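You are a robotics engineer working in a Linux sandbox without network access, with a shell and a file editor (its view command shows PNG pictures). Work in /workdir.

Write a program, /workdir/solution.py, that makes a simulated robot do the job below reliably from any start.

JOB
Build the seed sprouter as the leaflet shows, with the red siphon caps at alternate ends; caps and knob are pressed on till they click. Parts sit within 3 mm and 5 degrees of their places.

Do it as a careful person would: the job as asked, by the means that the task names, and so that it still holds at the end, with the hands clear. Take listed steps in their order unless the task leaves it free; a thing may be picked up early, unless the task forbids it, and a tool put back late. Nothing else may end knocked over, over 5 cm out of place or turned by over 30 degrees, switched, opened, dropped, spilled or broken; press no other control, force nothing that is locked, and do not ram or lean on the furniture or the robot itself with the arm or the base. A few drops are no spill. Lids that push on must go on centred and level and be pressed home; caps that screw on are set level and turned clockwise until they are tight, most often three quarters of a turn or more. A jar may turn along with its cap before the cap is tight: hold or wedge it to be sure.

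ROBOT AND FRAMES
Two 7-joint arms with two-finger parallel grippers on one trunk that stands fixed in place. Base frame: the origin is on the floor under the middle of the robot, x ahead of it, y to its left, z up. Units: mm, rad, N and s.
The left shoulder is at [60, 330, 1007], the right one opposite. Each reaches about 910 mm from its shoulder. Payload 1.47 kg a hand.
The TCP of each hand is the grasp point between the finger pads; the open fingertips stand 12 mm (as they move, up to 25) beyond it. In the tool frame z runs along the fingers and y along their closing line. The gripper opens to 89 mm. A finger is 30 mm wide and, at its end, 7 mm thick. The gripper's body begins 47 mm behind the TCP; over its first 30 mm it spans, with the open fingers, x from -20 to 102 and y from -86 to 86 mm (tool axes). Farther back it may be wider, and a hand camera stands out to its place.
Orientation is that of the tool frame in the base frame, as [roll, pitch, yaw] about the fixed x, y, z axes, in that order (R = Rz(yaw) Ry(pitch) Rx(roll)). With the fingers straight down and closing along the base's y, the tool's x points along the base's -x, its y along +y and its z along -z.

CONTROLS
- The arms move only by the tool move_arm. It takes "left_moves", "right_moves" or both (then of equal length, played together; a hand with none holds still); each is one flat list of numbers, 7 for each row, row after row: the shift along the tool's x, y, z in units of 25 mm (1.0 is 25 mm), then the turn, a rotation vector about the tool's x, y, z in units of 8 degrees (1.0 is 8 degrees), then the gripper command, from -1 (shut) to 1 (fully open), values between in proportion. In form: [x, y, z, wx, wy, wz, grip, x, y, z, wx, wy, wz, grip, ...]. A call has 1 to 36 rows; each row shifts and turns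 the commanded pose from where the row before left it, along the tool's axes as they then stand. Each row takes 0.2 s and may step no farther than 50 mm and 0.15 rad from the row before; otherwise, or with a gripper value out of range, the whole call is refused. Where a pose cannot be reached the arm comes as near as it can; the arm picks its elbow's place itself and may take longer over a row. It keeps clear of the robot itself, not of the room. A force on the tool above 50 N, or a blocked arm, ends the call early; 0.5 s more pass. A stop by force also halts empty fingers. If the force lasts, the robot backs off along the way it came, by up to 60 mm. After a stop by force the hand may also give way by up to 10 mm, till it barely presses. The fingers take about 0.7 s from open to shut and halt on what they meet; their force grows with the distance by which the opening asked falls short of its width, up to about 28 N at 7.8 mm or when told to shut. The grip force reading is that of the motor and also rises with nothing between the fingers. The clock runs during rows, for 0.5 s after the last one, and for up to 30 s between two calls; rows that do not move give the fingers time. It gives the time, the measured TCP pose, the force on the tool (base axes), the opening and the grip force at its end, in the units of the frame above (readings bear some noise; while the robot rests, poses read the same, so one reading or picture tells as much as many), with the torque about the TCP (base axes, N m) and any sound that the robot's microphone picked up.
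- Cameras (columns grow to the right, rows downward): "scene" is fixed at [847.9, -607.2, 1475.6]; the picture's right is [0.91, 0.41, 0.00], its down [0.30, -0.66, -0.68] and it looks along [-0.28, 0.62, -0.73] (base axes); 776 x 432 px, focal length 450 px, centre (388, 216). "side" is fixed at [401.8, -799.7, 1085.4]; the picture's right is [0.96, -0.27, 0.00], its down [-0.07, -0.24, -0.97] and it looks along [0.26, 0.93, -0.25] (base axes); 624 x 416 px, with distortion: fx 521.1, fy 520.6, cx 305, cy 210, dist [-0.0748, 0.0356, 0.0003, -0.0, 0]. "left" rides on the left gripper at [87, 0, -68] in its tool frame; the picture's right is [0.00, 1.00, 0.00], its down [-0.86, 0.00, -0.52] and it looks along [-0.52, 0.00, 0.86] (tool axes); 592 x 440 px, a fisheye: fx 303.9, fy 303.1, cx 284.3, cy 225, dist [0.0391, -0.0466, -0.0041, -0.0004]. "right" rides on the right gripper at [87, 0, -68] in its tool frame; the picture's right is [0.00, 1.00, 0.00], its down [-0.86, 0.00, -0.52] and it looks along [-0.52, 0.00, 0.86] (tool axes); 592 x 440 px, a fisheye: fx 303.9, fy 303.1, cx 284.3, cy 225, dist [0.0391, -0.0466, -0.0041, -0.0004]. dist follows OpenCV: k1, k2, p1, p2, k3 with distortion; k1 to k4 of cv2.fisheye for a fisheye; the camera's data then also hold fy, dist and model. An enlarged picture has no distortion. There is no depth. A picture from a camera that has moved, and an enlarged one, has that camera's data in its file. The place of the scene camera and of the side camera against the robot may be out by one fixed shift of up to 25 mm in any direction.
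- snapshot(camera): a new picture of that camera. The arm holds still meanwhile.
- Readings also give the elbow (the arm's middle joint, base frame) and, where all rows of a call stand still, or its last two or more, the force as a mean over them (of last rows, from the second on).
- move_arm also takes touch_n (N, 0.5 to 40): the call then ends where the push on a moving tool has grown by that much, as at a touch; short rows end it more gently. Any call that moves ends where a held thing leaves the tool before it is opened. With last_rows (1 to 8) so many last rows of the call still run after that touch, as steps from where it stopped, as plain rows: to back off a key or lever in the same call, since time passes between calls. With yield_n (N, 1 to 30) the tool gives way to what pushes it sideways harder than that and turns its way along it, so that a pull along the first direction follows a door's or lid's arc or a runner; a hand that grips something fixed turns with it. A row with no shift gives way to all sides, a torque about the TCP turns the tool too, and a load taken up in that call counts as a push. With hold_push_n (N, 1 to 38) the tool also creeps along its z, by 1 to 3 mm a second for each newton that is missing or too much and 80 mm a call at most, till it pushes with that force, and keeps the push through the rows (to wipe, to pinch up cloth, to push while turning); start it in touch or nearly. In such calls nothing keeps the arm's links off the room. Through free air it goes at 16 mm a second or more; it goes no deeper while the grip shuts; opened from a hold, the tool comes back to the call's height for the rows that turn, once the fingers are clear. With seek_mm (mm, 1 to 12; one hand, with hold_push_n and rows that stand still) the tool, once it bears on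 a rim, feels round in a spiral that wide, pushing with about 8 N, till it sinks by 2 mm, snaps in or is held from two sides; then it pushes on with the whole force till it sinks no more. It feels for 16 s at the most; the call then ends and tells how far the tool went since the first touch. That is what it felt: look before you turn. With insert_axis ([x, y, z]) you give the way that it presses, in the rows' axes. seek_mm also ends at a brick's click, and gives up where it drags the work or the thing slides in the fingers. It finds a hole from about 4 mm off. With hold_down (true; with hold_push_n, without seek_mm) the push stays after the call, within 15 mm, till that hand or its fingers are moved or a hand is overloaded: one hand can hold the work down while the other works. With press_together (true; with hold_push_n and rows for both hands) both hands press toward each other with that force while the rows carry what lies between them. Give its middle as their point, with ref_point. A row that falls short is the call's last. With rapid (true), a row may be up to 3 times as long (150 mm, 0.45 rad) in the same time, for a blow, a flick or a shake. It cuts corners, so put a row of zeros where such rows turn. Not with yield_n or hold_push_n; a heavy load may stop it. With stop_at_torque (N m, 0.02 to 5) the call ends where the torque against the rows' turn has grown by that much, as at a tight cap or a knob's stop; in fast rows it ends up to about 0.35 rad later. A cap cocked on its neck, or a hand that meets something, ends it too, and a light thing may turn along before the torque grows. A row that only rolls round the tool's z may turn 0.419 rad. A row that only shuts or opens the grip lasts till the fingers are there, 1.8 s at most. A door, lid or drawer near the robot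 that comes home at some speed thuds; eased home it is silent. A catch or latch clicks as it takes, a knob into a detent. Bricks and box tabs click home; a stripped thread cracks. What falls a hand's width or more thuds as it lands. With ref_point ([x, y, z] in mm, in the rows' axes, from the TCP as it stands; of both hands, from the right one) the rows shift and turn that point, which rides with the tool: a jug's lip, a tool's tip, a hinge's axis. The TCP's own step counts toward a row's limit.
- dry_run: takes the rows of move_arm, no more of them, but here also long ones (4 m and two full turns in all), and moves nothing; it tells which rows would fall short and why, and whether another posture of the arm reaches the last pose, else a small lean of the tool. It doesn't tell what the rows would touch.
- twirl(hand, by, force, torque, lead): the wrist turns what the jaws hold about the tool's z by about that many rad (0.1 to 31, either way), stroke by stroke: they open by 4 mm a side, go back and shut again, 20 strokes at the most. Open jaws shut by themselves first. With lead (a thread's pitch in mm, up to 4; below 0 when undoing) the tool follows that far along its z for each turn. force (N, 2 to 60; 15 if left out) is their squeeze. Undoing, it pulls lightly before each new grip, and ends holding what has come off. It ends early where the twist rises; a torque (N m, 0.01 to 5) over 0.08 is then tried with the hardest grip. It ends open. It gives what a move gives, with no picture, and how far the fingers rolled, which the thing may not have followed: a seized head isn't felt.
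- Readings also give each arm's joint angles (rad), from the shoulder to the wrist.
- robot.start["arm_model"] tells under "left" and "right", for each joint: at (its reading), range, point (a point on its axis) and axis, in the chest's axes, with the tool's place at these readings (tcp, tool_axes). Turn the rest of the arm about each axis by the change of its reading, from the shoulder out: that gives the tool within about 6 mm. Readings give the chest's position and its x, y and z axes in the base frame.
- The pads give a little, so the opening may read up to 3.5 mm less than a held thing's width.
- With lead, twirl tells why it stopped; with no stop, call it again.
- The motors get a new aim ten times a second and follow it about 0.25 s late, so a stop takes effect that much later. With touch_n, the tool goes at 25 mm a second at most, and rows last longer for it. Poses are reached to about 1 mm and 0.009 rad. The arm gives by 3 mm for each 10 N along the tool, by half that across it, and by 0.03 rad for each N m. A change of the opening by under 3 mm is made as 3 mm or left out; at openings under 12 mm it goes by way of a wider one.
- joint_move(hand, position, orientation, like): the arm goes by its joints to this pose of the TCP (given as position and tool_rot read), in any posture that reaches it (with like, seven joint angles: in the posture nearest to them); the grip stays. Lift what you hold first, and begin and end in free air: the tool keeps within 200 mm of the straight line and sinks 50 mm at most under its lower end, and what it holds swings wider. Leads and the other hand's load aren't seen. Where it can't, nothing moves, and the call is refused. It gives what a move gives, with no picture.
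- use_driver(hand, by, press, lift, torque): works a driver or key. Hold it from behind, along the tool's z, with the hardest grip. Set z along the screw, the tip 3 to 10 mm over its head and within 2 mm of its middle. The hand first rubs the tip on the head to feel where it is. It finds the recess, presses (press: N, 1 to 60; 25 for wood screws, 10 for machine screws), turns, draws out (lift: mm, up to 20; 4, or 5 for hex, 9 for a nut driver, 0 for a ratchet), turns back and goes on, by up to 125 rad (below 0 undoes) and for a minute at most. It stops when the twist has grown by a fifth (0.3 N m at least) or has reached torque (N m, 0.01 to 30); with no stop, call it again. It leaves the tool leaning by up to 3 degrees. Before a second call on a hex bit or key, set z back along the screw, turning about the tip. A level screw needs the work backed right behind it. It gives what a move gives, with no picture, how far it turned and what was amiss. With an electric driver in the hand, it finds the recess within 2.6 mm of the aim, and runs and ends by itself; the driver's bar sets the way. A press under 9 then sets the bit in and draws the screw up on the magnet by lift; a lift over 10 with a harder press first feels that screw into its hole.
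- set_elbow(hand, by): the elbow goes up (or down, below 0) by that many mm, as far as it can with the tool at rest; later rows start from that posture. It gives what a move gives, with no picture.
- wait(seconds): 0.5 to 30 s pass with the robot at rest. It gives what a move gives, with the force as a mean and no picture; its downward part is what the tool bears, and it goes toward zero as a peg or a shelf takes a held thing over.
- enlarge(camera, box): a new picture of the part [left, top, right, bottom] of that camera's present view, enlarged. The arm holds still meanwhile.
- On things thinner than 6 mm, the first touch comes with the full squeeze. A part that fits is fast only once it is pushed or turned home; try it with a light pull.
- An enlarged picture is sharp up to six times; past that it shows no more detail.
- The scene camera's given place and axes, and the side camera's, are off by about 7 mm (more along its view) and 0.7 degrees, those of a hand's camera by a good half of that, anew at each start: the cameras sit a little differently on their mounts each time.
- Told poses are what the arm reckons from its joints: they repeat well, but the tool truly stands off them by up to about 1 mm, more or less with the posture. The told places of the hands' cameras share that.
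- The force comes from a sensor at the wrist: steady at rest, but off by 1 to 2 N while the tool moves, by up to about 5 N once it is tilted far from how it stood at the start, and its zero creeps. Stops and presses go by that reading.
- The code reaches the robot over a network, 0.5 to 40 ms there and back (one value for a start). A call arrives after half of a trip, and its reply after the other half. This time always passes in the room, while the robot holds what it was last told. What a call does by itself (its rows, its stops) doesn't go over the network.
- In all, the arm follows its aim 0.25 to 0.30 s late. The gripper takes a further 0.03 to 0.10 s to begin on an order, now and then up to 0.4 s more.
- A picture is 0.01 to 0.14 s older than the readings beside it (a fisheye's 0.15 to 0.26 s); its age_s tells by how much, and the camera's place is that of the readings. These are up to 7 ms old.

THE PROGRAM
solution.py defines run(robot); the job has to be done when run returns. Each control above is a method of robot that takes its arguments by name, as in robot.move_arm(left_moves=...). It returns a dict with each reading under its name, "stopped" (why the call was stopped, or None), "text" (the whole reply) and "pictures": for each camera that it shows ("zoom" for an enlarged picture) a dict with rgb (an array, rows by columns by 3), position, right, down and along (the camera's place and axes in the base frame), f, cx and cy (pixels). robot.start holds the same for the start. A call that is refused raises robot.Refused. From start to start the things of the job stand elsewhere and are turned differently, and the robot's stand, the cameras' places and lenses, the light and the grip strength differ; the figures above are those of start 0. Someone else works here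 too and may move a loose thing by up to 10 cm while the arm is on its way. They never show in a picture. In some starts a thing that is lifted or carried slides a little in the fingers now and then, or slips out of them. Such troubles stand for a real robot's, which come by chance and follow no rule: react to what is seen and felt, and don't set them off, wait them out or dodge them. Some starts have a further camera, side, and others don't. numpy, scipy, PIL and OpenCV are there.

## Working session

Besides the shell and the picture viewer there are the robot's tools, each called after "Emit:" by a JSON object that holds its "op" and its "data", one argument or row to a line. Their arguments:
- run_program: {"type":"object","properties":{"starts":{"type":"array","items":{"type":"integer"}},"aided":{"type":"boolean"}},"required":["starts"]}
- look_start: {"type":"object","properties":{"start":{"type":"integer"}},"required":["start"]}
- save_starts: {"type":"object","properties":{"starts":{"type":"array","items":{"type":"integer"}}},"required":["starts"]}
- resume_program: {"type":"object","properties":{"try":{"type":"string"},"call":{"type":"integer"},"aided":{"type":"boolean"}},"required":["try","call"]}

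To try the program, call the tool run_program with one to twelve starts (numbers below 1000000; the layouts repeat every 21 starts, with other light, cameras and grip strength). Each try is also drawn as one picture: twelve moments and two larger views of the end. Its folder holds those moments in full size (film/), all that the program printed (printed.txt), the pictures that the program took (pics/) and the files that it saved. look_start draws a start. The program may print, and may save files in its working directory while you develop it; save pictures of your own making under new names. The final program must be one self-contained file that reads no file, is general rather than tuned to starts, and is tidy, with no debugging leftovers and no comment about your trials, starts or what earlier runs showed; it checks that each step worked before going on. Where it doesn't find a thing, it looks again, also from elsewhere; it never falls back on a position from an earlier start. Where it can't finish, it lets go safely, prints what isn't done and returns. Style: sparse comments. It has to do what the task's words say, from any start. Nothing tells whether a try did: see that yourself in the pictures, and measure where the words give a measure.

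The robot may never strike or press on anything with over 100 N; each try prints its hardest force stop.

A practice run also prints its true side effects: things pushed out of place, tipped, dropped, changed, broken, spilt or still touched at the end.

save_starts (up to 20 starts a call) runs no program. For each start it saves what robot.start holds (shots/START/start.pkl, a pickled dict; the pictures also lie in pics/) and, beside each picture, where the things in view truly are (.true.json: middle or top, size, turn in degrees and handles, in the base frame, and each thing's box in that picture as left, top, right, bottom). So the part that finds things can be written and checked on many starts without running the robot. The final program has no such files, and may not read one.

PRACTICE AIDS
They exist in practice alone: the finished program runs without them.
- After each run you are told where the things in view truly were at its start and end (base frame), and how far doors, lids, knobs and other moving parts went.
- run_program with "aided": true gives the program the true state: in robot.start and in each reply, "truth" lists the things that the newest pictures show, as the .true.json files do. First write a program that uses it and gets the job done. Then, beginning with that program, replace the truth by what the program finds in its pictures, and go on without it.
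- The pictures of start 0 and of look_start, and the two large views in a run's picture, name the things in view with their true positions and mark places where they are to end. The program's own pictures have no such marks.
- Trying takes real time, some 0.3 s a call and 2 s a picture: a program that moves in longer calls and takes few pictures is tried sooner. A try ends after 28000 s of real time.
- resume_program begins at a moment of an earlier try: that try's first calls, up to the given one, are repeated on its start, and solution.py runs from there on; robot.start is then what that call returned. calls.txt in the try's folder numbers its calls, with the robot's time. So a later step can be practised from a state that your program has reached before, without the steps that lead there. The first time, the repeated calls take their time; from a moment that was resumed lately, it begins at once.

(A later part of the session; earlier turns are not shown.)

```bash
cd /workdir/dev; wc -l *.py; cat build.sh; cat a_geom.py b_shapes.py c_vision.py
```

```text
   89 a_geom.py
  156 b_shapes.py
   40 base0.py
  189 c_vision.py
   72 collect.py
  196 d_survey.py
  204 e_arm.py
  247 f_plan.py
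  454 g_job.py
   11 mont.py
   43 plan_test.py
   27 slides.py
   32 survey_test.py
   89 t.py
   65 tracer.py
 1914 total
#!/bin/bash
# build.sh [final]
cd /workdir
if [ "$1" = final ]; then cat dev/[a-h]_*.py | grep -v '#dbg$' > solution.py; else cat dev/[a-h]_*.py dev/tracer.py > solution.py; fi
python3 -m py_compile solution.py && wc solution.py
"""Builds the seed sprouter: basin, three trays with cap and divider, tank, lid and knob."""
import contextlib
import copy
import functools
import itertools
from collections import Counter

import cv2
import numpy as np
from scipy.ndimage import maximum_filter1d
from scipy.spatial.transform import Rotation

UP = np.array([0.0, 0.0, 1.0])
TURN = 2 * np.pi


def unit(v):
    return v / np.maximum(np.linalg.norm(v, axis=-1, keepdims=True), 1e-12)


def rot(v):
    return Rotation.from_rotvec(np.asarray(v, float)).as_matrix()


def rotvec(R):
    return Rotation.from_matrix(R[:3, :3]).as_rotvec()


def pose(p=(0, 0, 0), R=None):
    T = np.eye(4)
    T[:3, 3] = p
    if R is not None:
        T[:3, :3] = R
    return T


def flat(x, y, z, yaw=0.0):
    return pose((x, y, z), rot(UP * yaw))


def inv(T):
    return pose(-T[:3, :3].T @ T[:3, 3], T[:3, :3].T)


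def apply(T, P):
    return np.asarray(P, float) @ T[:3, :3].T + T[:3, 3]


def nudge(d):
    return pose(d[:3], rot(d[3:]))


def offset(A, B):
    """The shift and turn from A to B, in A's axes."""
    D = inv(A) @ B
    return np.r_[D[:3, 3], rotvec(D)]


def shifted(T, v):
    return pose(T[:3, 3] + v, T[:3, :3])


def raised(T, h):
    return shifted(T, UP * h)


def at_height(T, z):
    return raised(T, z - T[2, 3])


def yaw_of(T):
    return np.arctan2(T[1, 0] - T[0, 1], T[0, 0] + T[1, 1])


def tilt_of(T):
    return np.degrees(np.arccos(np.clip(T[2, 2], -1, 1)))


def wrap(a, period=TURN):
    return (a + period / 2) % period - period / 2


def hand_down(yaw, lean=0.0):
    """Tool axes with the fingers down; a positive lean raises the camera's side (degrees)."""
    return rot(UP * np.radians(yaw)) @ np.diag([-1.0, 1.0, -1.0]) @ rot((0, np.radians(lean), 0))


class Trouble(Exception):
    """A step did not go as planned."""


# Parts. Each has its origin in the middle of its underside, z up; a tray's post is at its +x end.

def outline(a, b, r, arcs, along_x, along_y):
    """Corner points of a rounded rectangle with half sizes a and b, anticlockwise."""
    centres = np.array([(1, 1), (-1, 1), (-1, -1), (1, -1), (1, 1)]) * (a - r, b - r)
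    points = []
    for k in range(4):
        turns = (k + np.arange(arcs + 1) / max(arcs, 1)) * np.pi / 2
        arc = r * np.c_[np.cos(turns), np.sin(turns)]
        steps = along_y if k % 2 else along_x
        points += list(centres[k] + arc[:-1])
        points += [centres[k] + (centres[k + 1] - centres[k]) * i / steps + arc[-1] for i in range(steps)]
    return np.array(points)


def lofted(rings, arcs, along_x=0, along_y=0):
    """Edges of the surface through the rings (a, b, r, z, kind), listed from the bottom up and inward.

    An edge is (start, end, normal of one face, normal of the other, sharp, within the outline).
    """
    V = np.array([np.c_[p, np.full(len(p), z)] for a, b, r, z, _ in rings
                  for p in [outline(a, b, r, arcs, along_x, along_y)]])
    W = np.roll(V, -1, axis=1)
    N = unit(np.cross(W[:-1] - V[:-1], V[1:] - V[:-1]))
    ends = np.broadcast_to(UP, V[:1].shape)
    N = np.concatenate([-ends, N, ends])
    edges = []
    for i, (*_, kind) in enumerate(rings):
        for j in range(V.shape[1]):
            if kind != "hidden":
                edges.append((V[i, j], W[i, j], N[i, j], N[i + 1, j], kind != "smooth", kind == "inner"))
            if i and kind != "inner" and "hidden" != kind and N[i, j] @ N[i, j - 1] < 0.9999:
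                count = int(np.ceil(np.linalg.norm(V[i, j] - V[i - 1, j]) / 7))
                cuts = np.linspace(V[i - 1, j], V[i, j], count + 1)
                edges += [(p, q, N[i, j - 1], N[i, j], arcs == 0, False) for p, q in zip(cuts, cuts[1:])]
    return edges


def turned(profile, arcs):
    return lofted([(r, r, r, z, kind) for r, z, kind in profile], arcs)


def container(foot, height):
    return lofted([(68, 48, 8, foot, "sharp"), (68, 48, 8, height, "sharp"),
                   (66.3, 46.3, 6.3, height, "inner"), (65, 45, 5, height - 1.3, "inner"),
                   (65, 45, 5, foot + 2, "hidden")], 3, 10, 7)


def lid_edges():
    edges = lofted([(68, 48, 8, 5, "sharp"), (68, 48, 8, 8, "sharp")], 3, 10, 7)
    for x in (-52, -46, -40, -34, 34, 40, 46, 52):
        for side in (-1, 1):
            for y in (-15, -5, 5):
                p = np.array([x + side * 1.0, y, 8.0])
                edges.append((p, p + (0, 10, 0), UP, np.array([-side * 0.01, 0, -1.0]), True, False))
    return edges


def finger_edges():
    """The outline of the open fingers in the tool frame, as the hand's camera sees it."""
    lines = [((15, 52.1, 8), (15, 52.1, -7), (0, 1, 0), (1, 0, 0)),
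             ((13.8, 47.2, 11.7), (13.8, 51, 11.7), (0, 0, 1), (1, 0, 0)),
             ((10, 44.6, 10.8), (-10, 44.6, 10.8), (0, 0, 1), (0, -1, 0)),
             ((-14.6, 44.6, 6), (-14.6, 44.6, -22), (-1, 0, 0), (0, -1, 0))]
    edges = []
    for mirror in ((1, 1, 1), (1, -1, 1)):
        for a, b, n1, n2 in np.array(lines, float) * mirror:
            cuts = np.linspace(a, b, 6)
            edges += [(p, q, n1, n2, True, False) for p, q in zip(cuts, cuts[1:])]
    return edges


class Shape:
    """A kind of part, lying one way up. Its grips are (x, y, fingertips' height, tool's yaw, room on the pads, cost)."""

    def __init__(self, name, colour, half, height, edges, grips=(), width=3.0, symmetry=2):
        self.name, self.colour, self.height = name, colour, height
        self.half = np.array([*half, height / 2])
        self.middle = UP * height / 2
        self.start, self.end, self.n1, self.n2, self.sharp, self.inner = map(np.array, zip(*edges))
        self.grips, self.width = grips, width
        self.turns = [flat(0, 0, 0, TURN * k / symmetry) for k in range(symmetry)]
        self.round = max(half) < 20
        self.kind, self.frame, self.ways = self, np.eye(4), [self]

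    def toppled(self, degrees, grips, width, symmetry):
        """Adds the way the part lies when it is tipped about its y axis."""
        R = rot((0, np.radians(degrees), 0))
        low, high = (self.start @ R.T).min(0), (self.start @ R.T).max(0)
        frame = pose(-np.r_[(low + high)[:2] / 2, low[2]], R)
        edges = zip(apply(frame, self.start), apply(frame, self.end), self.n1 @ R.T, self.n2 @ R.T, self.sharp, self.inner)
        shape = Shape(self.name, self.colour, (high - low)[:2] / 2, (high - low)[2], edges, grips, width, symmetry)
        shape.kind, shape.frame = self, frame
        self.ways.append(shape)
        return shape

    def box(self, T, margin=0.0):
        return T @ pose(self.middle), self.half + margin

    def corners(self, T):
        return apply(T, self.middle + self.half * list(itertools.product((-1, 1), repeat=3)))


def wall_grips(z, places):
    ends = [(x, y, z, yaw, 0, abs(y) / 30) for x in (-66.5, 66.5) for y in (0, -22, 22) for yaw in (90, 270)]
    return ends + [(x, y, z, yaw, 0, 0) for x in places for y in (-46.5, 46.5) for yaw in (0, 180)]


def pinches(z, room, yaws=(0,)):
    """Grips on a small part, with the middle of the pads or near one of their sides."""
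    return [(d * np.cos(np.radians(yaw)), d * np.sin(np.radians(yaw)), z, yaw, room * (d == 0), abs(d) / 9)
            for d in (0, -9.5, 9.5) for yaw in yaws]


BASIN = Shape("drip basin", "white", (68, 48), 40, container(0, 40), wall_grips(22, (0,)))
TRAY = Shape("seed tray", "green", (68, 48), 38, container(5, 38), wall_grips(21, (-30, 30)), symmetry=1)
TANK = Shape("water tank", "blue", (68, 48), 38, container(5, 38), wall_grips(21, (0,)))
LID = Shape("lid", "white", (68, 48), 8, lid_edges(), [(0, 0, 8.3, yaw, 8, 0) for yaw in range(0, 180, 30)], 8)
DIVIDER = Shape("divider", "white", (1.5, 44.5), 24,
                lofted([(0.95, 42.6, 0, 0, "sharp"), (1.5, 44.6, 0, 2, "smooth"),
                        (1.5, 44.6, 0, 22, "smooth"), (0.95, 42.6, 0, 24, "sharp")], 0, 2, 10),
                [(0, y, 10.5, 90, 0, abs(y) / 30) for y in (0, -18, 18)])
CAP = Shape("siphon cap", "red", (8, 8), 16, turned([(8, 0, "sharp"), (8, 14, "sharp"), (6, 16, "sharp")], 3),
            pinches(3, 6), 16, 24)
KNOB = Shape("knob", "green", (13, 13), 22,
             turned([(10.8, 0, "sharp"), (12.8, 11, "smooth"), (13, 17.7, "smooth"), (12, 19.5, "smooth"),
                     (5.4, 21.8, "smooth")], 8), pinches(4, 4), 26, 24)
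CAP.toppled(180, pinches(3, 6), 16, 24)
CAP.toppled(90, pinches(1.5, 4, (0, 90, 180, 270)), 16, 1)
KNOB.toppled(180, pinches(3, 4), 26, 24)
KNOB.toppled(80, pinches(4, 4, (0, 180)), 26, 1)
FLAT_DIVIDER = DIVIDER.toppled(90, [(0, y, 0.2, 90, 0, 0) for y in (-28, 28)], 24, 2)
FINGERS = Shape("fingers", "black", (15, 52), 24, finger_edges())
BOARD = Shape("board", "wood", (150, 410), 16,
              lofted([(150, 410, 6, 0, "sharp"), (150, 410, 6, 16, "sharp")], 1, 12, 32))
CONTAINERS, STACKED = (BASIN, TRAY, TANK), (TRAY, TANK, LID)
POST = np.array([44.0, 0.0, 17.3])
FOOT, FLOOR, PIN_TOP = 5.0, 7.4, 19.0


def tip_reach(gap):
    """How far the fingertips stand beyond the TCP."""
    return np.interp(gap, (25, 45, 65, 80, 89), (25.2, 23.9, 20.5, 16, 12))


def hand_boxes(T, gap):
    """Boxes round what the hand's own camera sees of it."""
    tip = tip_reach(gap)
    parts = [((0, 0, -80), (34, 90, 35))]
    for side in (-1, 1):
        parts += [((0, side * (gap / 2 + 4.2), tip - 21), (15.5, 3.8, 21.5)),
                  ((0, side * (gap / 2 + 7), tip - 29), (12, 6.5, 21.5)),
                  ((0, side * (gap / 2 + 28), tip - 62), (13, 28, 22))]
    return [(T @ pose(centre), np.array(half, float)) for centre, half in parts]


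# Pictures and the fitting of shapes to their edges.

def ramp(x, low, high):
    return np.clip((x - low) / (high - low), 0, 1)


def likeness(rgb, colour):
    """How well colours match a named one, from 0 to 1."""
    r, g, b = np.moveaxis(np.log(np.maximum(rgb, 0) + 8.0), -1, 0)
    if colour == "green":
        return ramp(np.minimum(g - r, g - b), 0.06, 0.2)
    if colour == "blue":
        return ramp(np.minimum(b - r - 0.15, b - g), 0.05, 0.2)
    if colour == "red":
        return ramp(r - np.maximum(g, b), 0.55, 0.85)
    if colour == "pink":
        return ramp(r - g - np.abs(g - b), 0.08, 0.2)
    if colour == "wood":
        return ramp(r - b, 0.2, 0.33) * ramp(r - g, 0.0, 0.08) * ramp(r - g, 0.6, 0.45) * ramp(g - b, 0.05, 0.15)
    if colour == "black":
        return ramp(np.maximum(np.maximum(r, g), b), 4.2, 3.9)
    spread = np.maximum(np.maximum(r, g), b) - np.minimum(np.minimum(r, g), b)
    return ramp(spread, 0.33, 0.18) * ramp(g, 3.6, 4.0)


def white_balance(rgb):
    """Gains that make the palest surfaces in a picture an even light grey."""
    logs = np.log(rgb.reshape(-1, 3)[::3] + 1.0)
    logs = logs[logs.max(1) < np.log(250)]
    pale = logs[logs[:, 2] > np.percentile(logs[:, 2], 75)]
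    cast = pale - pale[:, 1:2]
    pale = pale[np.abs(cast - np.median(cast, 0)).max(1) < 0.12]
    return 160 / np.exp(pale.mean(0))


def camera_pose(picture):
    axes = np.array([picture["right"], picture["down"], picture["along"]], float).T
    return pose(picture["position"], Rotation.from_matrix(axes).as_matrix())


class View:
    """A picture with the pose of its camera (in the base frame, or in the tool's for a held thing)."""

    def __init__(self, picture, camera, hand=(), balance=1.0):
        self.picture, self.camera, self.hand = picture, camera, hand
        self.rgb = np.minimum(picture["rgb"] * balance, 255 * np.min(balance)).astype(np.float32)
        self.eye = camera[:3, 3]
        self.blurs = {}
        self.balance = balance  #dbg

    def project(self, P):
        c = self.picture
        x, y, z = np.moveaxis((np.asarray(P, float) - self.eye) @ self.camera[:3, :3], -1, 0)
        if c.get("model") == "fisheye":
            r = np.hypot(x, y) + 1e-9
            t = np.minimum(np.arctan2(r, z), 1.3)
            scale = t * np.polyval([*c["dist"][::-1], 1], t * t) / r
        else:
            scale = 1 / np.maximum(z, 1e-3)
        return np.stack([c["cx"] - 0.5 + c["f"] * x * scale, c["cy"] - 0.5 + c.get("fy", c["f"]) * y * scale], -1)

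    def shows(self, uv, border=2):
        h, w = self.rgb.shape[:2]
        return (uv > border).all(-1) & (uv < (w - 1 - border, h - 1 - border)).all(-1)

    def sample(self, uv, blur=0.0):
        blur = round(2 * blur) / 2
        if blur not in self.blurs:
            self.blurs[blur] = cv2.GaussianBlur(self.rgb, (0, 0), blur) if blur else self.rgb
        uv = np.clip(uv, -9, 9999).astype(np.float32)
        return cv2.remap(self.blurs[blur], uv[..., 0], uv[..., 1], cv2.INTER_LINEAR, borderMode=cv2.BORDER_REPLICATE)

    def hidden(self, P, boxes):
        """Whether one of the boxes (pose, half sizes) stands between the camera and each point."""
        out = np.zeros(P.shape[:-1], bool)
        for T, half in boxes:
            eye = apply(inv(T), self.eye)
            ray = apply(inv(T), P) - eye
            ray = np.where(np.abs(ray) < 1e-9, 1e-9, ray)
            a, b = (-half - eye) / ray, (half - eye) / ray
            enter, leave = np.minimum(a, b).max(-1), np.maximum(a, b).min(-1)
            out |= (enter < leave) & (enter < 1) & (leave > 0)
        return out


def edge_clues(view, shape, T, reach, boxes):
    """Seeks steps in colour within reach (mm) of each visible edge.

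    Gives how each edge moves with the pose, the steps' offsets (both in mm across the line of
    sight), the steps' weights, the size of a pixel, and which edges were used.
    """
    local = (shape.start + shape.end) / 2
    sight = unit(apply(inv(T), view.eye) - local)
    facing1, facing2 = (shape.n1 * sight).sum(1) > 0, (shape.n2 * sight).sum(1) > 0
    contour = facing1 != facing2
    P = apply(T, local)
    a, b = view.project(apply(T, shape.start)), view.project(apply(T, shape.end))
    used = (contour | (facing1 & shape.sharp)) & view.shows(a) & view.shows(b) & (np.linalg.norm(b - a, axis=1) > 0.7)
    used &= ~view.hidden(P, [*boxes, *view.hand])
    if reach > 7:
        used &= contour & ~shape.inner
    index = np.flatnonzero(used)
    if not len(index):
        return np.zeros((0, 6)), np.zeros((0, 4)), np.zeros((0, 4)), np.zeros(0), index
    local, P, a, b = local[index], P[index], a[index], b[index]
    outer = (contour & ~shape.inner)[index]
    across = unit(b - a)[:, ::-1] * (1, -1)
    centre = view.project(P)
    grad = np.stack([((view.project(P + 0.1 * e) - centre) * across).sum(1) * 10 for e in T[:3, :3].T], 1)
    n1, n2 = shape.n1[index], shape.n2[index]
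    outward = np.where(contour[index, None], n1 + n2, (n1 - n2) * np.where(n1[:, 2:] < n2[:, 2:], 1, -1))
    sign = np.where((grad * outward).sum(1) < 0, -1, 1)[:, None]
    pixel = 1 / np.linalg.norm(grad, axis=1)
    across, grad = across * sign, grad * sign * pixel[:, None]
    step = max(reach / np.median(pixel), 4.0) / 20
    blur = max(0.5, 0.7 * step)
    margin = int(np.ceil(2.0 * max(step, 1.0) / step))
    offsets = np.arange(-20 - margin, 21 + margin) * step
    spots = a[:, None] + (b - a)[:, None] * np.linspace(0.1, 0.9, 7)[:, None]
    uv = spots[:, :, None] + across[:, None, None] * offsets[:, None]
    profile = view.sample(uv.reshape(-1, len(offsets), 2), blur).reshape(len(index), 7, -1, 3).mean(1)
    half = max(1, int(round(0.8 / step)))
    mid = np.arange(margin, margin + 41)
    slope = profile[:, mid + half] - profile[:, mid - half]
    change = np.linalg.norm(slope, axis=2)
    contrast = change / (np.linalg.norm(profile[:, mid], axis=2) + 40)
    match = likeness(profile, shape.colour)
    inside, outside = match[:, mid - margin], match[:, mid + margin]
    if shape.round:
        deeper = offsets[mid] - shape.half[0] / 10 / pixel[:, None]
        deeper = view.sample(centre[:, None] + across[:, None] * deeper[..., None], blur)
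        inside = np.maximum(inside, likeness(deeper, shape.colour))
    lit_from_above = np.where(slope.sum(2) < 0, 1.0, 0.4)
    gate = np.where(outer[:, None], inside * (1 - outside * (0.85 if reach > 7 else 0.6)),
                    np.minimum(inside, outside) * lit_from_above)
    low, top, high = change[:, :-2], change[:, 1:-1], change[:, 2:]
    peak = (top > low) & (top >= high)
    shift = np.where(peak, 0.5 * (low - high) / np.minimum(low - 2 * top + high, -1e-6), 0)
    weight = peak * (gate * contrast ** 2 / (contrast ** 2 + 0.06 ** 2))[:, 1:-1]
    where = (offsets[mid[1:-1]] + shift * step) * pixel[:, None]
    best = np.argsort(-weight, axis=1)[:, :4]
    where, weight = np.take_along_axis(where, best, 1), np.take_along_axis(weight, best, 1)
    return np.c_[grad, np.cross(local, grad)], where, weight, pixel, index


def spread(shift, height, tilt, turn):
    """Confidence in a pose from its uncertainties in mm and degrees, as an inverse covariance."""
    return np.diag(1 / np.r_[shift, shift, height, np.radians([tilt, tilt, turn])] ** 2)


def seen_from(T, trust):
    """The confidence in a part's pose, given that in the pose of a frame in which the part is at T."""
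    R, p = T[:3, :3], T[:3, 3]
    carry = np.block([[R, np.cross(p, R.T).T], [0 * R, R]])
    return carry.T @ trust @ carry


class Fit:
    """The pose at which a shape's edges best match those in the views, starting from a guess."""

    def __init__(self, views, shape, guess, trust, reaches, boxes=(), start=None, tries=60):
        random = np.random.default_rng(0)
        self.shape, self.pose = shape, guess if start is None else start
        for stage, reach in enumerate(reaches, 1):
            clues = [edge_clues(view, shape, self.pose, reach, boxes) for view in views]
            J, where, weight, pixel, self.edges = map(np.concatenate, zip(*clues))
            before = offset(guess, self.pose)
            room = np.linalg.inv(J.T @ J / max(len(J), 1) * (4 / reach) ** 2 + trust)
            d = random.standard_normal((1 if stage == len(reaches) else tries, 6)) @ np.linalg.cholesky(room).T
            d *= np.linspace(0, 1.2, len(d))[:, None]
            for share in (0.25, 0.18, 0.13, 0.1, 0.08, 0.08):
                sigma = np.maximum(share * reach, 0.6 * pixel)
                miss = where - (d @ J.T)[..., None]
                odds = weight * np.exp(-0.5 * (miss / sigma[:, None]) ** 2)
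                total = odds.sum(2)
                miss = (odds * miss).sum(2) / (total + 1e-9)
                support = total / (total + 0.15)
                w = support / (1.5 * sigma) ** 2
                info = J.T @ (J * w[..., None])
                pull = (w * miss) @ J - (before + d) @ trust
                d = d + np.linalg.solve(info + trust, pull[..., None])[..., 0]
            merit = np.log1p(odds.max(2) / 0.15).sum(1) - ((before + d) @ trust * (before + d)).sum(1)
            best = np.argmax(merit)
            self.pose = self.pose @ nudge(d[best])
        self.count = len(self.edges)
        self.info, self.miss, self.support, self.merit = info[best], miss[best], support[best], merit[best]
        self.score = self.support.sum() / max(self.count, 1)
```

```bash
cd /workdir/dev; cat d_survey.py e_arm.py
```

```text
# Finding the parts in pictures taken from above.

CELL = 2.0
CLOSE = (12, 8, 5, 3, 1.5, 1.2)
GRID = np.dstack(np.meshgrid(np.arange(430, 961, CELL), np.arange(-640, 900, CELL), indexing="ij"))


def plan_views(views, z, boxes, stride=1):
    """The pictures laid out on the plane at height z, and how far each can be trusted there."""
    grid = GRID[::stride, ::stride]
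    P = np.dstack([grid, np.full(grid.shape[:2], z)]).astype(np.float32)
    for view in views:
        coarse = P[::3, ::3]
        sight = unit(coarse - view.eye)
        seen = (sight @ view.camera[:3, 2] > 0.58) & ~view.hidden(coarse, [*boxes, *view.hand])
        trust = cv2.resize(seen * np.clip(-sight[..., 2], 0, 1) ** 4, P.shape[1::-1])
        uv = view.project(P)
        yield view.sample(uv), trust * view.shows(uv)


def colour_map(views, colour, z, boxes=(), stride=1):
    total = weight = 0
    for rgb, trust in plan_views(views, z, boxes, stride):
        total, weight = total + likeness(rgb, colour) * trust, weight + trust
    return (total / (weight + 1e-3)).astype(np.float32)


def footprint(T, half, margin=0.0):
    return (np.abs((GRID - T[:2, 3]) @ rot(UP * yaw_of(T))[:2, :2]) < np.add(half[:2], margin)).all(-1)


def match_rectangle(image, half, border, yaws, cell=CELL, penalty=0.6):
    """For each cell, how well a filled rectangle with an empty border fits there, and at which turn."""
    n = int((np.hypot(*half) + border) / cell) + 2
    xy = np.dstack(np.mgrid[-n:n + 1, -n:n + 1]) * cell
    scores = []
    for yaw in yaws:
        outside = (np.abs(xy @ rot(UP * yaw)[:2, :2]) - half).max(-1)
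        inner, ring = outside < 0, (outside > border / 3) & (outside < border)
        kernel = inner / inner.sum() - penalty * ring / ring.sum()
        scores.append(cv2.filter2D(image, -1, kernel.astype(np.float32), borderType=cv2.BORDER_CONSTANT))
    return np.max(scores, 0), np.asarray(yaws)[np.argmax(scores, 0)]


def rectangles(image, half, border, z, count, least, stride=2, penalty=0.6):
    image = image.copy()
    found = []
    for _ in range(count):
        score, yaw = match_rectangle(image[::stride, ::stride], half, border, np.radians(np.arange(0, 180, 5)),
                                     CELL * stride, penalty)
        for T in found:
            score[footprint(T, half, min(half) + 4)[::stride, ::stride]] = 0
        cell = np.unravel_index(np.argmax(score), score.shape)
        if score[cell] < least:
            break
        found.append(flat(*GRID[::stride, ::stride][cell], z, yaw[cell]))
        image[footprint(found[-1], half, 4)] = 0
    return found


def find_board(views):
    """The pose of the board's underside, with x across it and away from the robot."""
    best = (-1, None)
    for z in np.arange(690, 830, 10):
        wood = colour_map(views, "wood", z, stride=3)
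        score, yaw = match_rectangle(wood, BOARD.half[:2], 24, np.radians(np.arange(-8, 9, 2)), 3 * CELL, 1.0)
        cell = np.unravel_index(np.argmax(score), score.shape)
        if score[cell] > best[0]:
            best = score[cell], flat(*GRID[::3, ::3][cell], z - BOARD.height, yaw[cell])
    fit = Fit(views, BOARD, best[1], spread(15, 15, 0.05, 2), (20, 12, 8, 8))
    if fit.score < 0.25:
        raise Trouble("the board is not in sight")
    return flat(*fit.pose[:3, 3], yaw_of(fit.pose))


def fit_leaning(views, shape, guess, boxes=()):
    """Fits a part that may be leaning off the board's edge or on something."""
    trust = spread(15, 8, 10, 12)
    starts = [guess @ pose(shape.middle) @ pose(R=rot(np.radians(lean))) @ pose(-shape.middle)
              for lean in ((0, 0, 0), (12, 0, 0), (-12, 0, 0), (0, 12, 0), (0, -12, 0))]
    fits = [Fit(views, shape, guess, trust, (14, 9, 6, 4, 3), boxes, start, 20) for start in starts]
    return max(fits, key=lambda fit: fit.merit)


def find_stack(views, shape, last):
    """The pose of the stack's top part, near where it last stood and turned about the same way."""
    z = last[2, 3]
    image = colour_map(views, shape.colour, z + 0.8 * shape.height) * footprint(last, shape.half, 130)
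    guesses = [last, *rectangles(image, shape.half[:2], 16, z, 2, 0.2)]
    fit = max((Fit(views, shape, T, spread(12, 1.5, 0.5, 8), (14, 9, 6, 4, 3)) for T in guesses), key=lambda fit: fit.score)
    note("find_stack", fit.score, fit.pose[:3, 3])  #dbg
    if fit.score < 0.25:
        raise Trouble("the sprouter is not in sight")
    return flat(*fit.pose[:2, 3], z, yaw_of(last) + wrap(yaw_of(fit.pose) - yaw_of(last), np.pi))


def find_cloth(views, board):
    """The cells off the board that a checked cloth covers."""
    checks = (colour_map(views, "pink", board[2, 3] + 20) > 0.4) & ~footprint(board, BOARD.half, 10)
    checks &= cv2.blur(checks.astype(np.float32), (35, 35)) > 0.12
    return cv2.morphologyEx(checks.astype(np.uint8), cv2.MORPH_CLOSE, cv2.getStructuringElement(cv2.MORPH_ELLIPSE, (19, 19))) > 0


def blobs(views, shape, z, boxes, free):
    """Places where something of a small part's colour and size shows, the best first."""
    found = []
    size = np.pi * shape.half[0] ** 2 / CELL ** 2
    for rgb, trust in plan_views(views, z + 4, boxes):
        mask = (likeness(rgb, shape.colour) > 0.5) & (trust > 0.15)
        count, _, stats, centres = cv2.connectedComponentsWithStats(mask.astype(np.uint8))
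        for (*_, area), (column, row) in zip(stats[1:], centres[1:]):
            cell = int(round(row)), int(round(column))
            if 0.15 * size < area < 3.5 * size and free[cell]:
                found.append((min(area / size, 1) * trust[cell], GRID[cell]))
    places = []
    for _, xy in sorted(found, key=lambda item: -item[0]):
        if all(np.linalg.norm(xy - other) > 1.7 * shape.half[0] for other in places):
            places.append(xy)
    return [flat(*xy, z + 4 - shape.height / 2) for xy in places]


def seek(views, shape, z, free, boxes, count):
    """Fits of a shape to the things of its colour and size that rest at about a height."""
    if shape.round:
        return [Fit(views, shape, T, spread(8, 10, 1, 1), (10, 8, 4, 3), boxes) for T in blobs(views, shape, z, boxes, free)]
    if shape is DIVIDER:
        guesses = rectangles(colour_map(views, "white", z + 24, boxes) * free, (2.5, 44), 14, z, count + 1, 0.15, 1, 0.8)
        return [Fit(views, shape, T, spread(6, 2, 2, 5), (6, 4, 3), boxes) for T in guesses]
    image = colour_map(views, shape.colour, z + 0.6 * shape.height, boxes) * free
    guesses = rectangles(image, shape.half[:2], min(16, shape.half[0]), z, count + 1, 0.35, 1 + (shape is not FLAT_DIVIDER))
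    return [fit_leaning(views, shape, T, boxes) for T in guesses]


def find_parts(views, board, cloth, wanted, stack):
    """Fits of the loose parts on the board and the table, the likeliest of each kind first."""
    z = board[2, 3] + BOARD.height
    boxes = [stack] if stack else []
    free = ~footprint(board @ pose((BOARD.half[0] + 115, 0, 0)), (100, 200))
    if stack:
        free &= ~footprint(*stack, 6)
    found = []

    def keep(fits, least):
        for fit in sorted(fits, key=lambda fit: -fit.score):
            others = [other for other in found if other.shape.kind is fit.shape.kind]
            apart = all(np.linalg.norm(fit.pose[:2, 3] - other.pose[:2, 3]) > 12 for other in others)
            if fit.score > least and apart and len(others) < wanted[fit.shape.kind] + 3 * (fit.shape.half[0] < 20):
                found.append(fit)

    for shape in (TRAY, TANK):
        keep(seek(views, shape, z, free, boxes, wanted[shape]) if wanted[shape] else [], 0.2)
    white = colour_map(views, "white", z + 12, boxes) * free * footprint(board, BOARD.half, -3)
    keep([max((fit_leaning(views, shape, T, boxes) for shape in (BASIN, LID)), key=lambda fit: fit.score)
          for T in rectangles(white, LID.half[:2], 16, z, 3, 0.3)], 0.3)
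    for fit in found:
        boxes.append(fit.shape.box(fit.pose, 4 * (fit.shape is not LID)))
    bare = free & ~np.any([footprint(fit.pose, fit.shape.half, 5) for fit in found], 0)
    open_top = free & ~np.any([footprint(fit.pose, fit.shape.half, 5) for fit in found if fit.shape is not LID], 0)
    if wanted[DIVIDER]:
        keep([*seek(views, DIVIDER, z, bare & footprint(board, BOARD.half, -25), boxes, wanted[DIVIDER]),
              *seek(views, FLAT_DIVIDER, z, bare & footprint(board, BOARD.half, -3), boxes, 1)], 0.25)
    for shape, region in ((CAP, open_top & ~cloth), (KNOB, open_top)):
        keep(seek(views, shape, z, region, boxes, 1) if wanted[shape] else [], 0.1)
    return found


def fit_round(view, kind, xy, ground, doubt, boxes):
    """Fits a cap or knob that stands upright, stands on its head or lies on its side."""
    upright, inverted, lying = kind.ways
    fits = [Fit([view], shape, flat(*xy, ground), spread(8, doubt, 0.5, 0.5), CLOSE, boxes) for shape in (upright, inverted)]
    turns = np.linspace(0, TURN, 16, endpoint=False)
    circle = np.c_[np.cos(turns), np.sin(turns), 0 * turns]
    hole, rim = (np.median(view.sample(view.project(apply(fits[1].pose, circle * r + UP * kind.height))[None], 1).max(2))
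                 for r in (2, 0.55 * kind.half[0] + 2))
    sides = [Fit([view], lying, flat(*xy, ground, yaw), spread(8, doubt, 2, 15), CLOSE, boxes, tries=30) for yaw in turns]
    note("sides", hole / rim, np.array([f.merit for f in fits]), max(f.merit for f in sides))  #dbg
    if max(fit.merit for fit in sides) > max(fit.merit for fit in fits):
        return max(sides, key=lambda fit: fit.merit)
    return fits[int(hole < 0.65 * rim)]


def post_end(view, T):
    """How much more the tray's +x end looks like the post than the other end: a bright top, dark beside it."""
    turns = np.linspace(0, TURN, 16, endpoint=False)
    circle = np.c_[np.cos(turns), np.sin(turns), 0 * turns]
    spots = np.array([(x, y, 0) for x in np.arange(-2, 2.1, 0.5) for y in np.arange(-2, 2.1, 0.5)])
    marks = []
    for end in (1, -1):
        centres = POST * (end, 1, 1) + spots[:, None]
        top, *rings = (np.log(view.sample(view.project(apply(T, centres + r * circle)), 0.5)[..., 1] + 8)
                       for r in (1.8, 3.6, 4.2, 4.8))
        drop = top - np.min(rings, 0)
        marks.append(np.median(np.minimum(drop[:, :8], drop[:, 8:]), 1).max())
    return marks[0] - marks[1]


# The arms.

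ROW = np.r_[[25.0] * 3, [np.radians(8)] * 3]
OPEN, TIP, PAD = 88.8, 25.2, 14.0
WRIST, WRIST_OFFSET, UPPER_ARM, FOREARM = 247.0, 76.0, 297.7, 351.2
HOME_JOINTS = [0.0, -0.7, 0.0, 2.43, 0.0, 1.24, 0.0]


def gaps(first, second):
    """The distance (at least) between each box of one list and each of another; below 0 where they overlap."""
    (A, p), (B, q) = (map(np.array, zip(*boxes)) for boxes in (first, second))
    R = np.einsum("nji,mjk->nmki", A[:, :3, :3], B[:, :3, :3])
    t = np.einsum("nji,nmj->nmi", A[:, :3, :3], B[:, :3, 3] - A[:, None, :3, 3])
    own = np.broadcast_to(np.eye(3), R.shape)
    crossed = np.cross(own[:, :, :, None], R[:, :, None]).reshape(*t.shape[:2], 9, 3)
    axes = np.concatenate([own, R, unit(crossed + 1e-6)], 2)
    apart = np.abs(axes @ t[..., None]) - np.abs(axes) @ p[:, None, :, None]
    return (apart - np.abs(axes @ R.swapaxes(2, 3)) @ q[..., None]).max((2, 3))


def between(A, B, step, turn=0.13):
    """Poses on the straight way from A to B, without A."""
    shift, w = B[:3, 3] - A[:3, 3], offset(A, B)[3:]
    count = int(np.ceil(max(np.linalg.norm(shift) / step, np.linalg.norm(w) / turn, 0.5)))
    return [pose(A[:3, 3] + shift * t, A[:3, :3] @ rot(w * t)) for t in np.arange(1, count + 1) / count]


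class Arm:
    def __init__(self, robot, name):
        self.robot, self.name = robot, name
        self.side = 1 if name == "left" else -1
        start = robot.start
        chest = pose(start["chest position"], np.array(start["chest axes"]).T)
        self.shoulder = apply(chest, start["arm_model"][name]["point"][0])
        self.home = pose(self.shoulder + (320, 0, 50), hand_down(180, 10))
        self.heard = ""
        self.read(start)
        self.aim, self.opening = self.tcp, OPEN
        self.lens = start["pictures"][name]
        self.mount = inv(self.tcp) @ camera_pose(self.lens)
        self.balance, self.calibrated = 1.0, False
        self.load, self.held = None, None
        self.ground, self.axis = None, None

    def read(self, reply):
        own = {key.split("_", 1)[1]: value for key, value in reply.items() if key.startswith(self.name + "_")}
        self.tcp = pose(own["position"], Rotation.from_euler("xyz", own["tool_rot"]).as_matrix())
        self.force, self.gap = np.array(own["contact_force"]), own["finger_gap"]
        self.skew = np.abs(np.subtract(own["joint angles"], HOME_JOINTS))
        self.stopped = reply["stopped"]
        self.heard += str(reply.get("heard") or "")
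        if reply.get("heard"): note("HEARD", reply["heard"])  #dbg

    def twist(self, T):
        """The roll of the wrist, from where the camera points at the shoulder."""
        x, y, _ = apply(inv(T), self.shoulder)
        return self.side * np.arctan2(y, x) % TURN

    def strain(self, T):
        """How near a pose is to the arm's limits: 0 is easy, 1 is out of reach."""
        x, y, z = apply(inv(T), self.shoulder)
        out, along = np.hypot(x, y) - WRIST_OFFSET, -z - WRIST
        stretch = np.clip(np.hypot(out, along), 200, UPPER_ARM + FOREARM - 1)
        bend = np.arctan2(out, along) - np.arccos((FOREARM ** 2 + stretch ** 2 - UPPER_ARM ** 2) / (2 * FOREARM * stretch))
        twist = np.degrees(self.twist(T))
        return max(ramp(stretch, 590, 640), ramp(stretch, 300, 240), ramp(bend, 0.85, 0.55), ramp(abs(twist - 170), 95, 148))

    def within_reach(self, T):
        """The pose itself, or the same one drawn in toward the shoulder until the arm can take it."""
        inward = unit((self.shoulder - T[:3, 3]) * (1, 1, 0))
        nearer = (shifted(T, inward * d) for d in range(0, 200, 8))
        return next((P for P in nearer if self.strain(P) < 0.97), T)

    def bulk(self, T):
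        """Boxes round the hand behind its fingers, its camera, the wrist and the forearm."""
        parts = [((69, 0, -98), (49, 28, 52)), ((-5, 0, -115), (47, 60, 38)), ((0, 0, -225), (48, 48, 75))]
        inward = unit(apply(inv(T), self.shoulder) * (1, 1, 0))
        wrist = apply(T, inward * WRIST_OFFSET - UP * WRIST)
        x, y, _ = self.shoulder - wrist
        forearm = flat(*wrist, np.arctan2(y, x)) @ pose((110, 0, 0)), np.array([160.0, 50, 50])
        return [forearm, *((T @ pose(c), np.array(half, float)) for c, half in parts)]

    def body(self, T, gap):
        return hand_boxes(T, gap)[1:] + self.bulk(T)

    def volume(self, T):
        return self.body(T, max(self.gap, self.opening)) + self.carried(T)

    def carried(self, T):
        return [self.load.shape.box(T @ self.held)] if self.load else []

    def sweep(self, A, B):
        """Poses from A to B that turn the way round which the wrist allows."""
        bearing = [np.arctan2(*(T[:3, 3] - self.shoulder)[1::-1]) for T in (A, B)]
        about = self.side * (self.twist(B) - self.twist(A)) + bearing[1] - bearing[0]
        about += wrap(yaw_of(B @ inv(A)) - about)
        rest = rotvec((rot(UP * about) @ A[:3, :3]).T @ B[:3, :3])
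        shift = B[:3, 3] - A[:3, 3]
        count = int(max(np.linalg.norm(shift) / 34, (abs(about) + np.linalg.norm(rest)) / 0.12)) + 1
        return [pose(A[:3, 3] + shift * t, rot(UP * about * t) @ A[:3, :3] @ rot(rest * t))
                for t in np.arange(1, count + 1) / count]

    def rows(self, way):
        grip = 2 * self.opening / OPEN - 1
        rows = [np.r_[offset(A, B) / ROW, grip] for A, B in zip([self.aim, *way], way)]
        return [{self.name + "_moves": np.concatenate(rows[i:i + 36]).tolist()} for i in range(0, len(rows), 36)]

    def follow(self, poses, step=45.0, rest=2, **options):
        """Moves through the poses; tells whether something stopped the hand."""
        way = [self.aim]
        for T in poses:
            way += between(way[-1], T, step)
        for rows in self.rows(way[1:] + way[-1:] * rest):
            self.read(self.robot.move_arm(**rows, **options))
            if self.stopped:
                break
        self.aim = way[-1]
        if self.stopped:
            passed = [T for A, B in zip(way, way[1:] + way[-1:]) for T in between(A, B, step / 12, 0.02)]
            self.aim = min(passed, key=lambda T: np.linalg.norm(T[:3, 3] - self.tcp[:3, 3]))
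        miss = offset(self.aim, self.tcp)
        note("move", self.name, way[-1][:3, 3], miss * DEG, self.force, self.gap, (self.stopped or "")[:70], options)  #dbg
        if np.linalg.norm(miss[:3]) > 9 + 0.4 * np.linalg.norm(self.force) or np.linalg.norm(miss[3:]) > 0.08:
            note("STRAYED")  #dbg
            self.aim = self.tcp
            if not self.stopped:
                raise Trouble(f"the {self.name} arm fell short")
        return bool(self.stopped)

    def unwind(self):
        """Goes home by the joints, into the posture from which the arm reaches best."""
        angles = Rotation.from_matrix(self.home[:3, :3]).as_euler("xyz").tolist()
        self.read(self.robot.joint_move(hand=self.name, position=self.home[:3, 3].tolist(), orientation=angles,
                                        like=HOME_JOINTS))
        self.aim = self.tcp if self.stopped else self.home
        note("unwind", self.name, offset(self.home, self.tcp) * DEG, self.skew, self.stopped)  #dbg

    def shift(self, v, **options):
        return self.follow([shifted(self.aim, v)], **options)

    def lower(self, distance, force=3.0, step=2.0):
        return self.shift(-UP * distance, step=step, rest=1, touch_n=force)

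    def align(self, T, tolerance=0.5):
        """Goes to a pose close by, and corrects what the joints fall short of it."""
        for _ in range(3):
            miss = offset(self.tcp, T)
            if np.linalg.norm(miss[:3] * (1, 1, 0.5)) < tolerance and np.linalg.norm(miss[3:]) < 0.012:
                return
            if self.follow([self.aim @ nudge(miss)], step=15.0):
                raise Trouble("the hand met something")

    def press(self, limit, done):
        """Presses down by steps, giving way sideways, until done() or the force is at its limit; then eases off."""
        rest, start = self.force, self.aim
        inward = unit(self.shoulder[:2] - start[:2, 3])
        step = np.clip(limit / 8, 1, 2.5)
        for _ in range(25):
            push = self.force - rest
            if done() or push[2] > limit:
                break
            self.shift(np.r_[push[:2] / 3.5 + 0.12 * step * inward * (push[2] > 2), -step], rest=1)
        reached = done()
        self.follow([at_height(start, self.tcp[2, 3])], step=4.0)
        return reached or done()

    def grip(self, opening):
        self.opening = opening
        self.follow([], rest=3)

    def holds(self, shape):
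        return -min(2.0, shape.width / 2) < self.gap - shape.width < 1.5

    def view(self, picture, T):
        hand = hand_boxes(T, self.gap) + self.carried(T)
        return View(picture, T @ self.mount, hand, self.balance)

    def picture(self, points=None, margin=0.0):
        """A picture from the hand's camera; enlarged to the points, with a margin in mm, if any are given."""
        if points is None:
            return self.robot.snapshot(camera=self.name)["pictures"][self.name]
        whole = self.view(self.lens, self.tcp)
        size = np.array(whole.rgb.shape[1::-1])
        uv = np.clip(whole.project(points), 0, size)
        half = np.ptp(uv, axis=0).max() / 2 + margin * self.lens["f"] / np.linalg.norm(points - whole.eye, axis=1).mean()
        half = int(np.clip(half, 38, size[1] / 2))
        u, v = np.clip((uv.min(0) + uv.max(0)) / 2, half, size - half).astype(int).tolist()
        return self.robot.enlarge(camera=self.name, box=[u - half, v - half, u + half, v + half])["pictures"]["zoom"]

    def look(self, points=None, margin=0.0):
        return self.view(self.picture(points, margin), self.tcp)

    def calibrate(self):
        """Finds how the camera sits on its mount from the outline of the open fingers, and its colour cast."""
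        picture = self.picture(apply(self.tcp, FINGERS.start), 8)
        self.balance = white_balance(self.picture()["rgb"])
        fit = Fit([View(picture, self.mount, (), self.balance)], FINGERS, np.eye(4), spread(8, 8, 0.4, 0.4), (12, 8, 5, 3, 1.5, 1))
        note("fingers", self.name, fit.score, offset(np.eye(4), fit.pose) * DEG)  #dbg
        if fit.score < 0.55:
            return False
        self.mount = inv(fit.pose) @ self.mount
        return True
```

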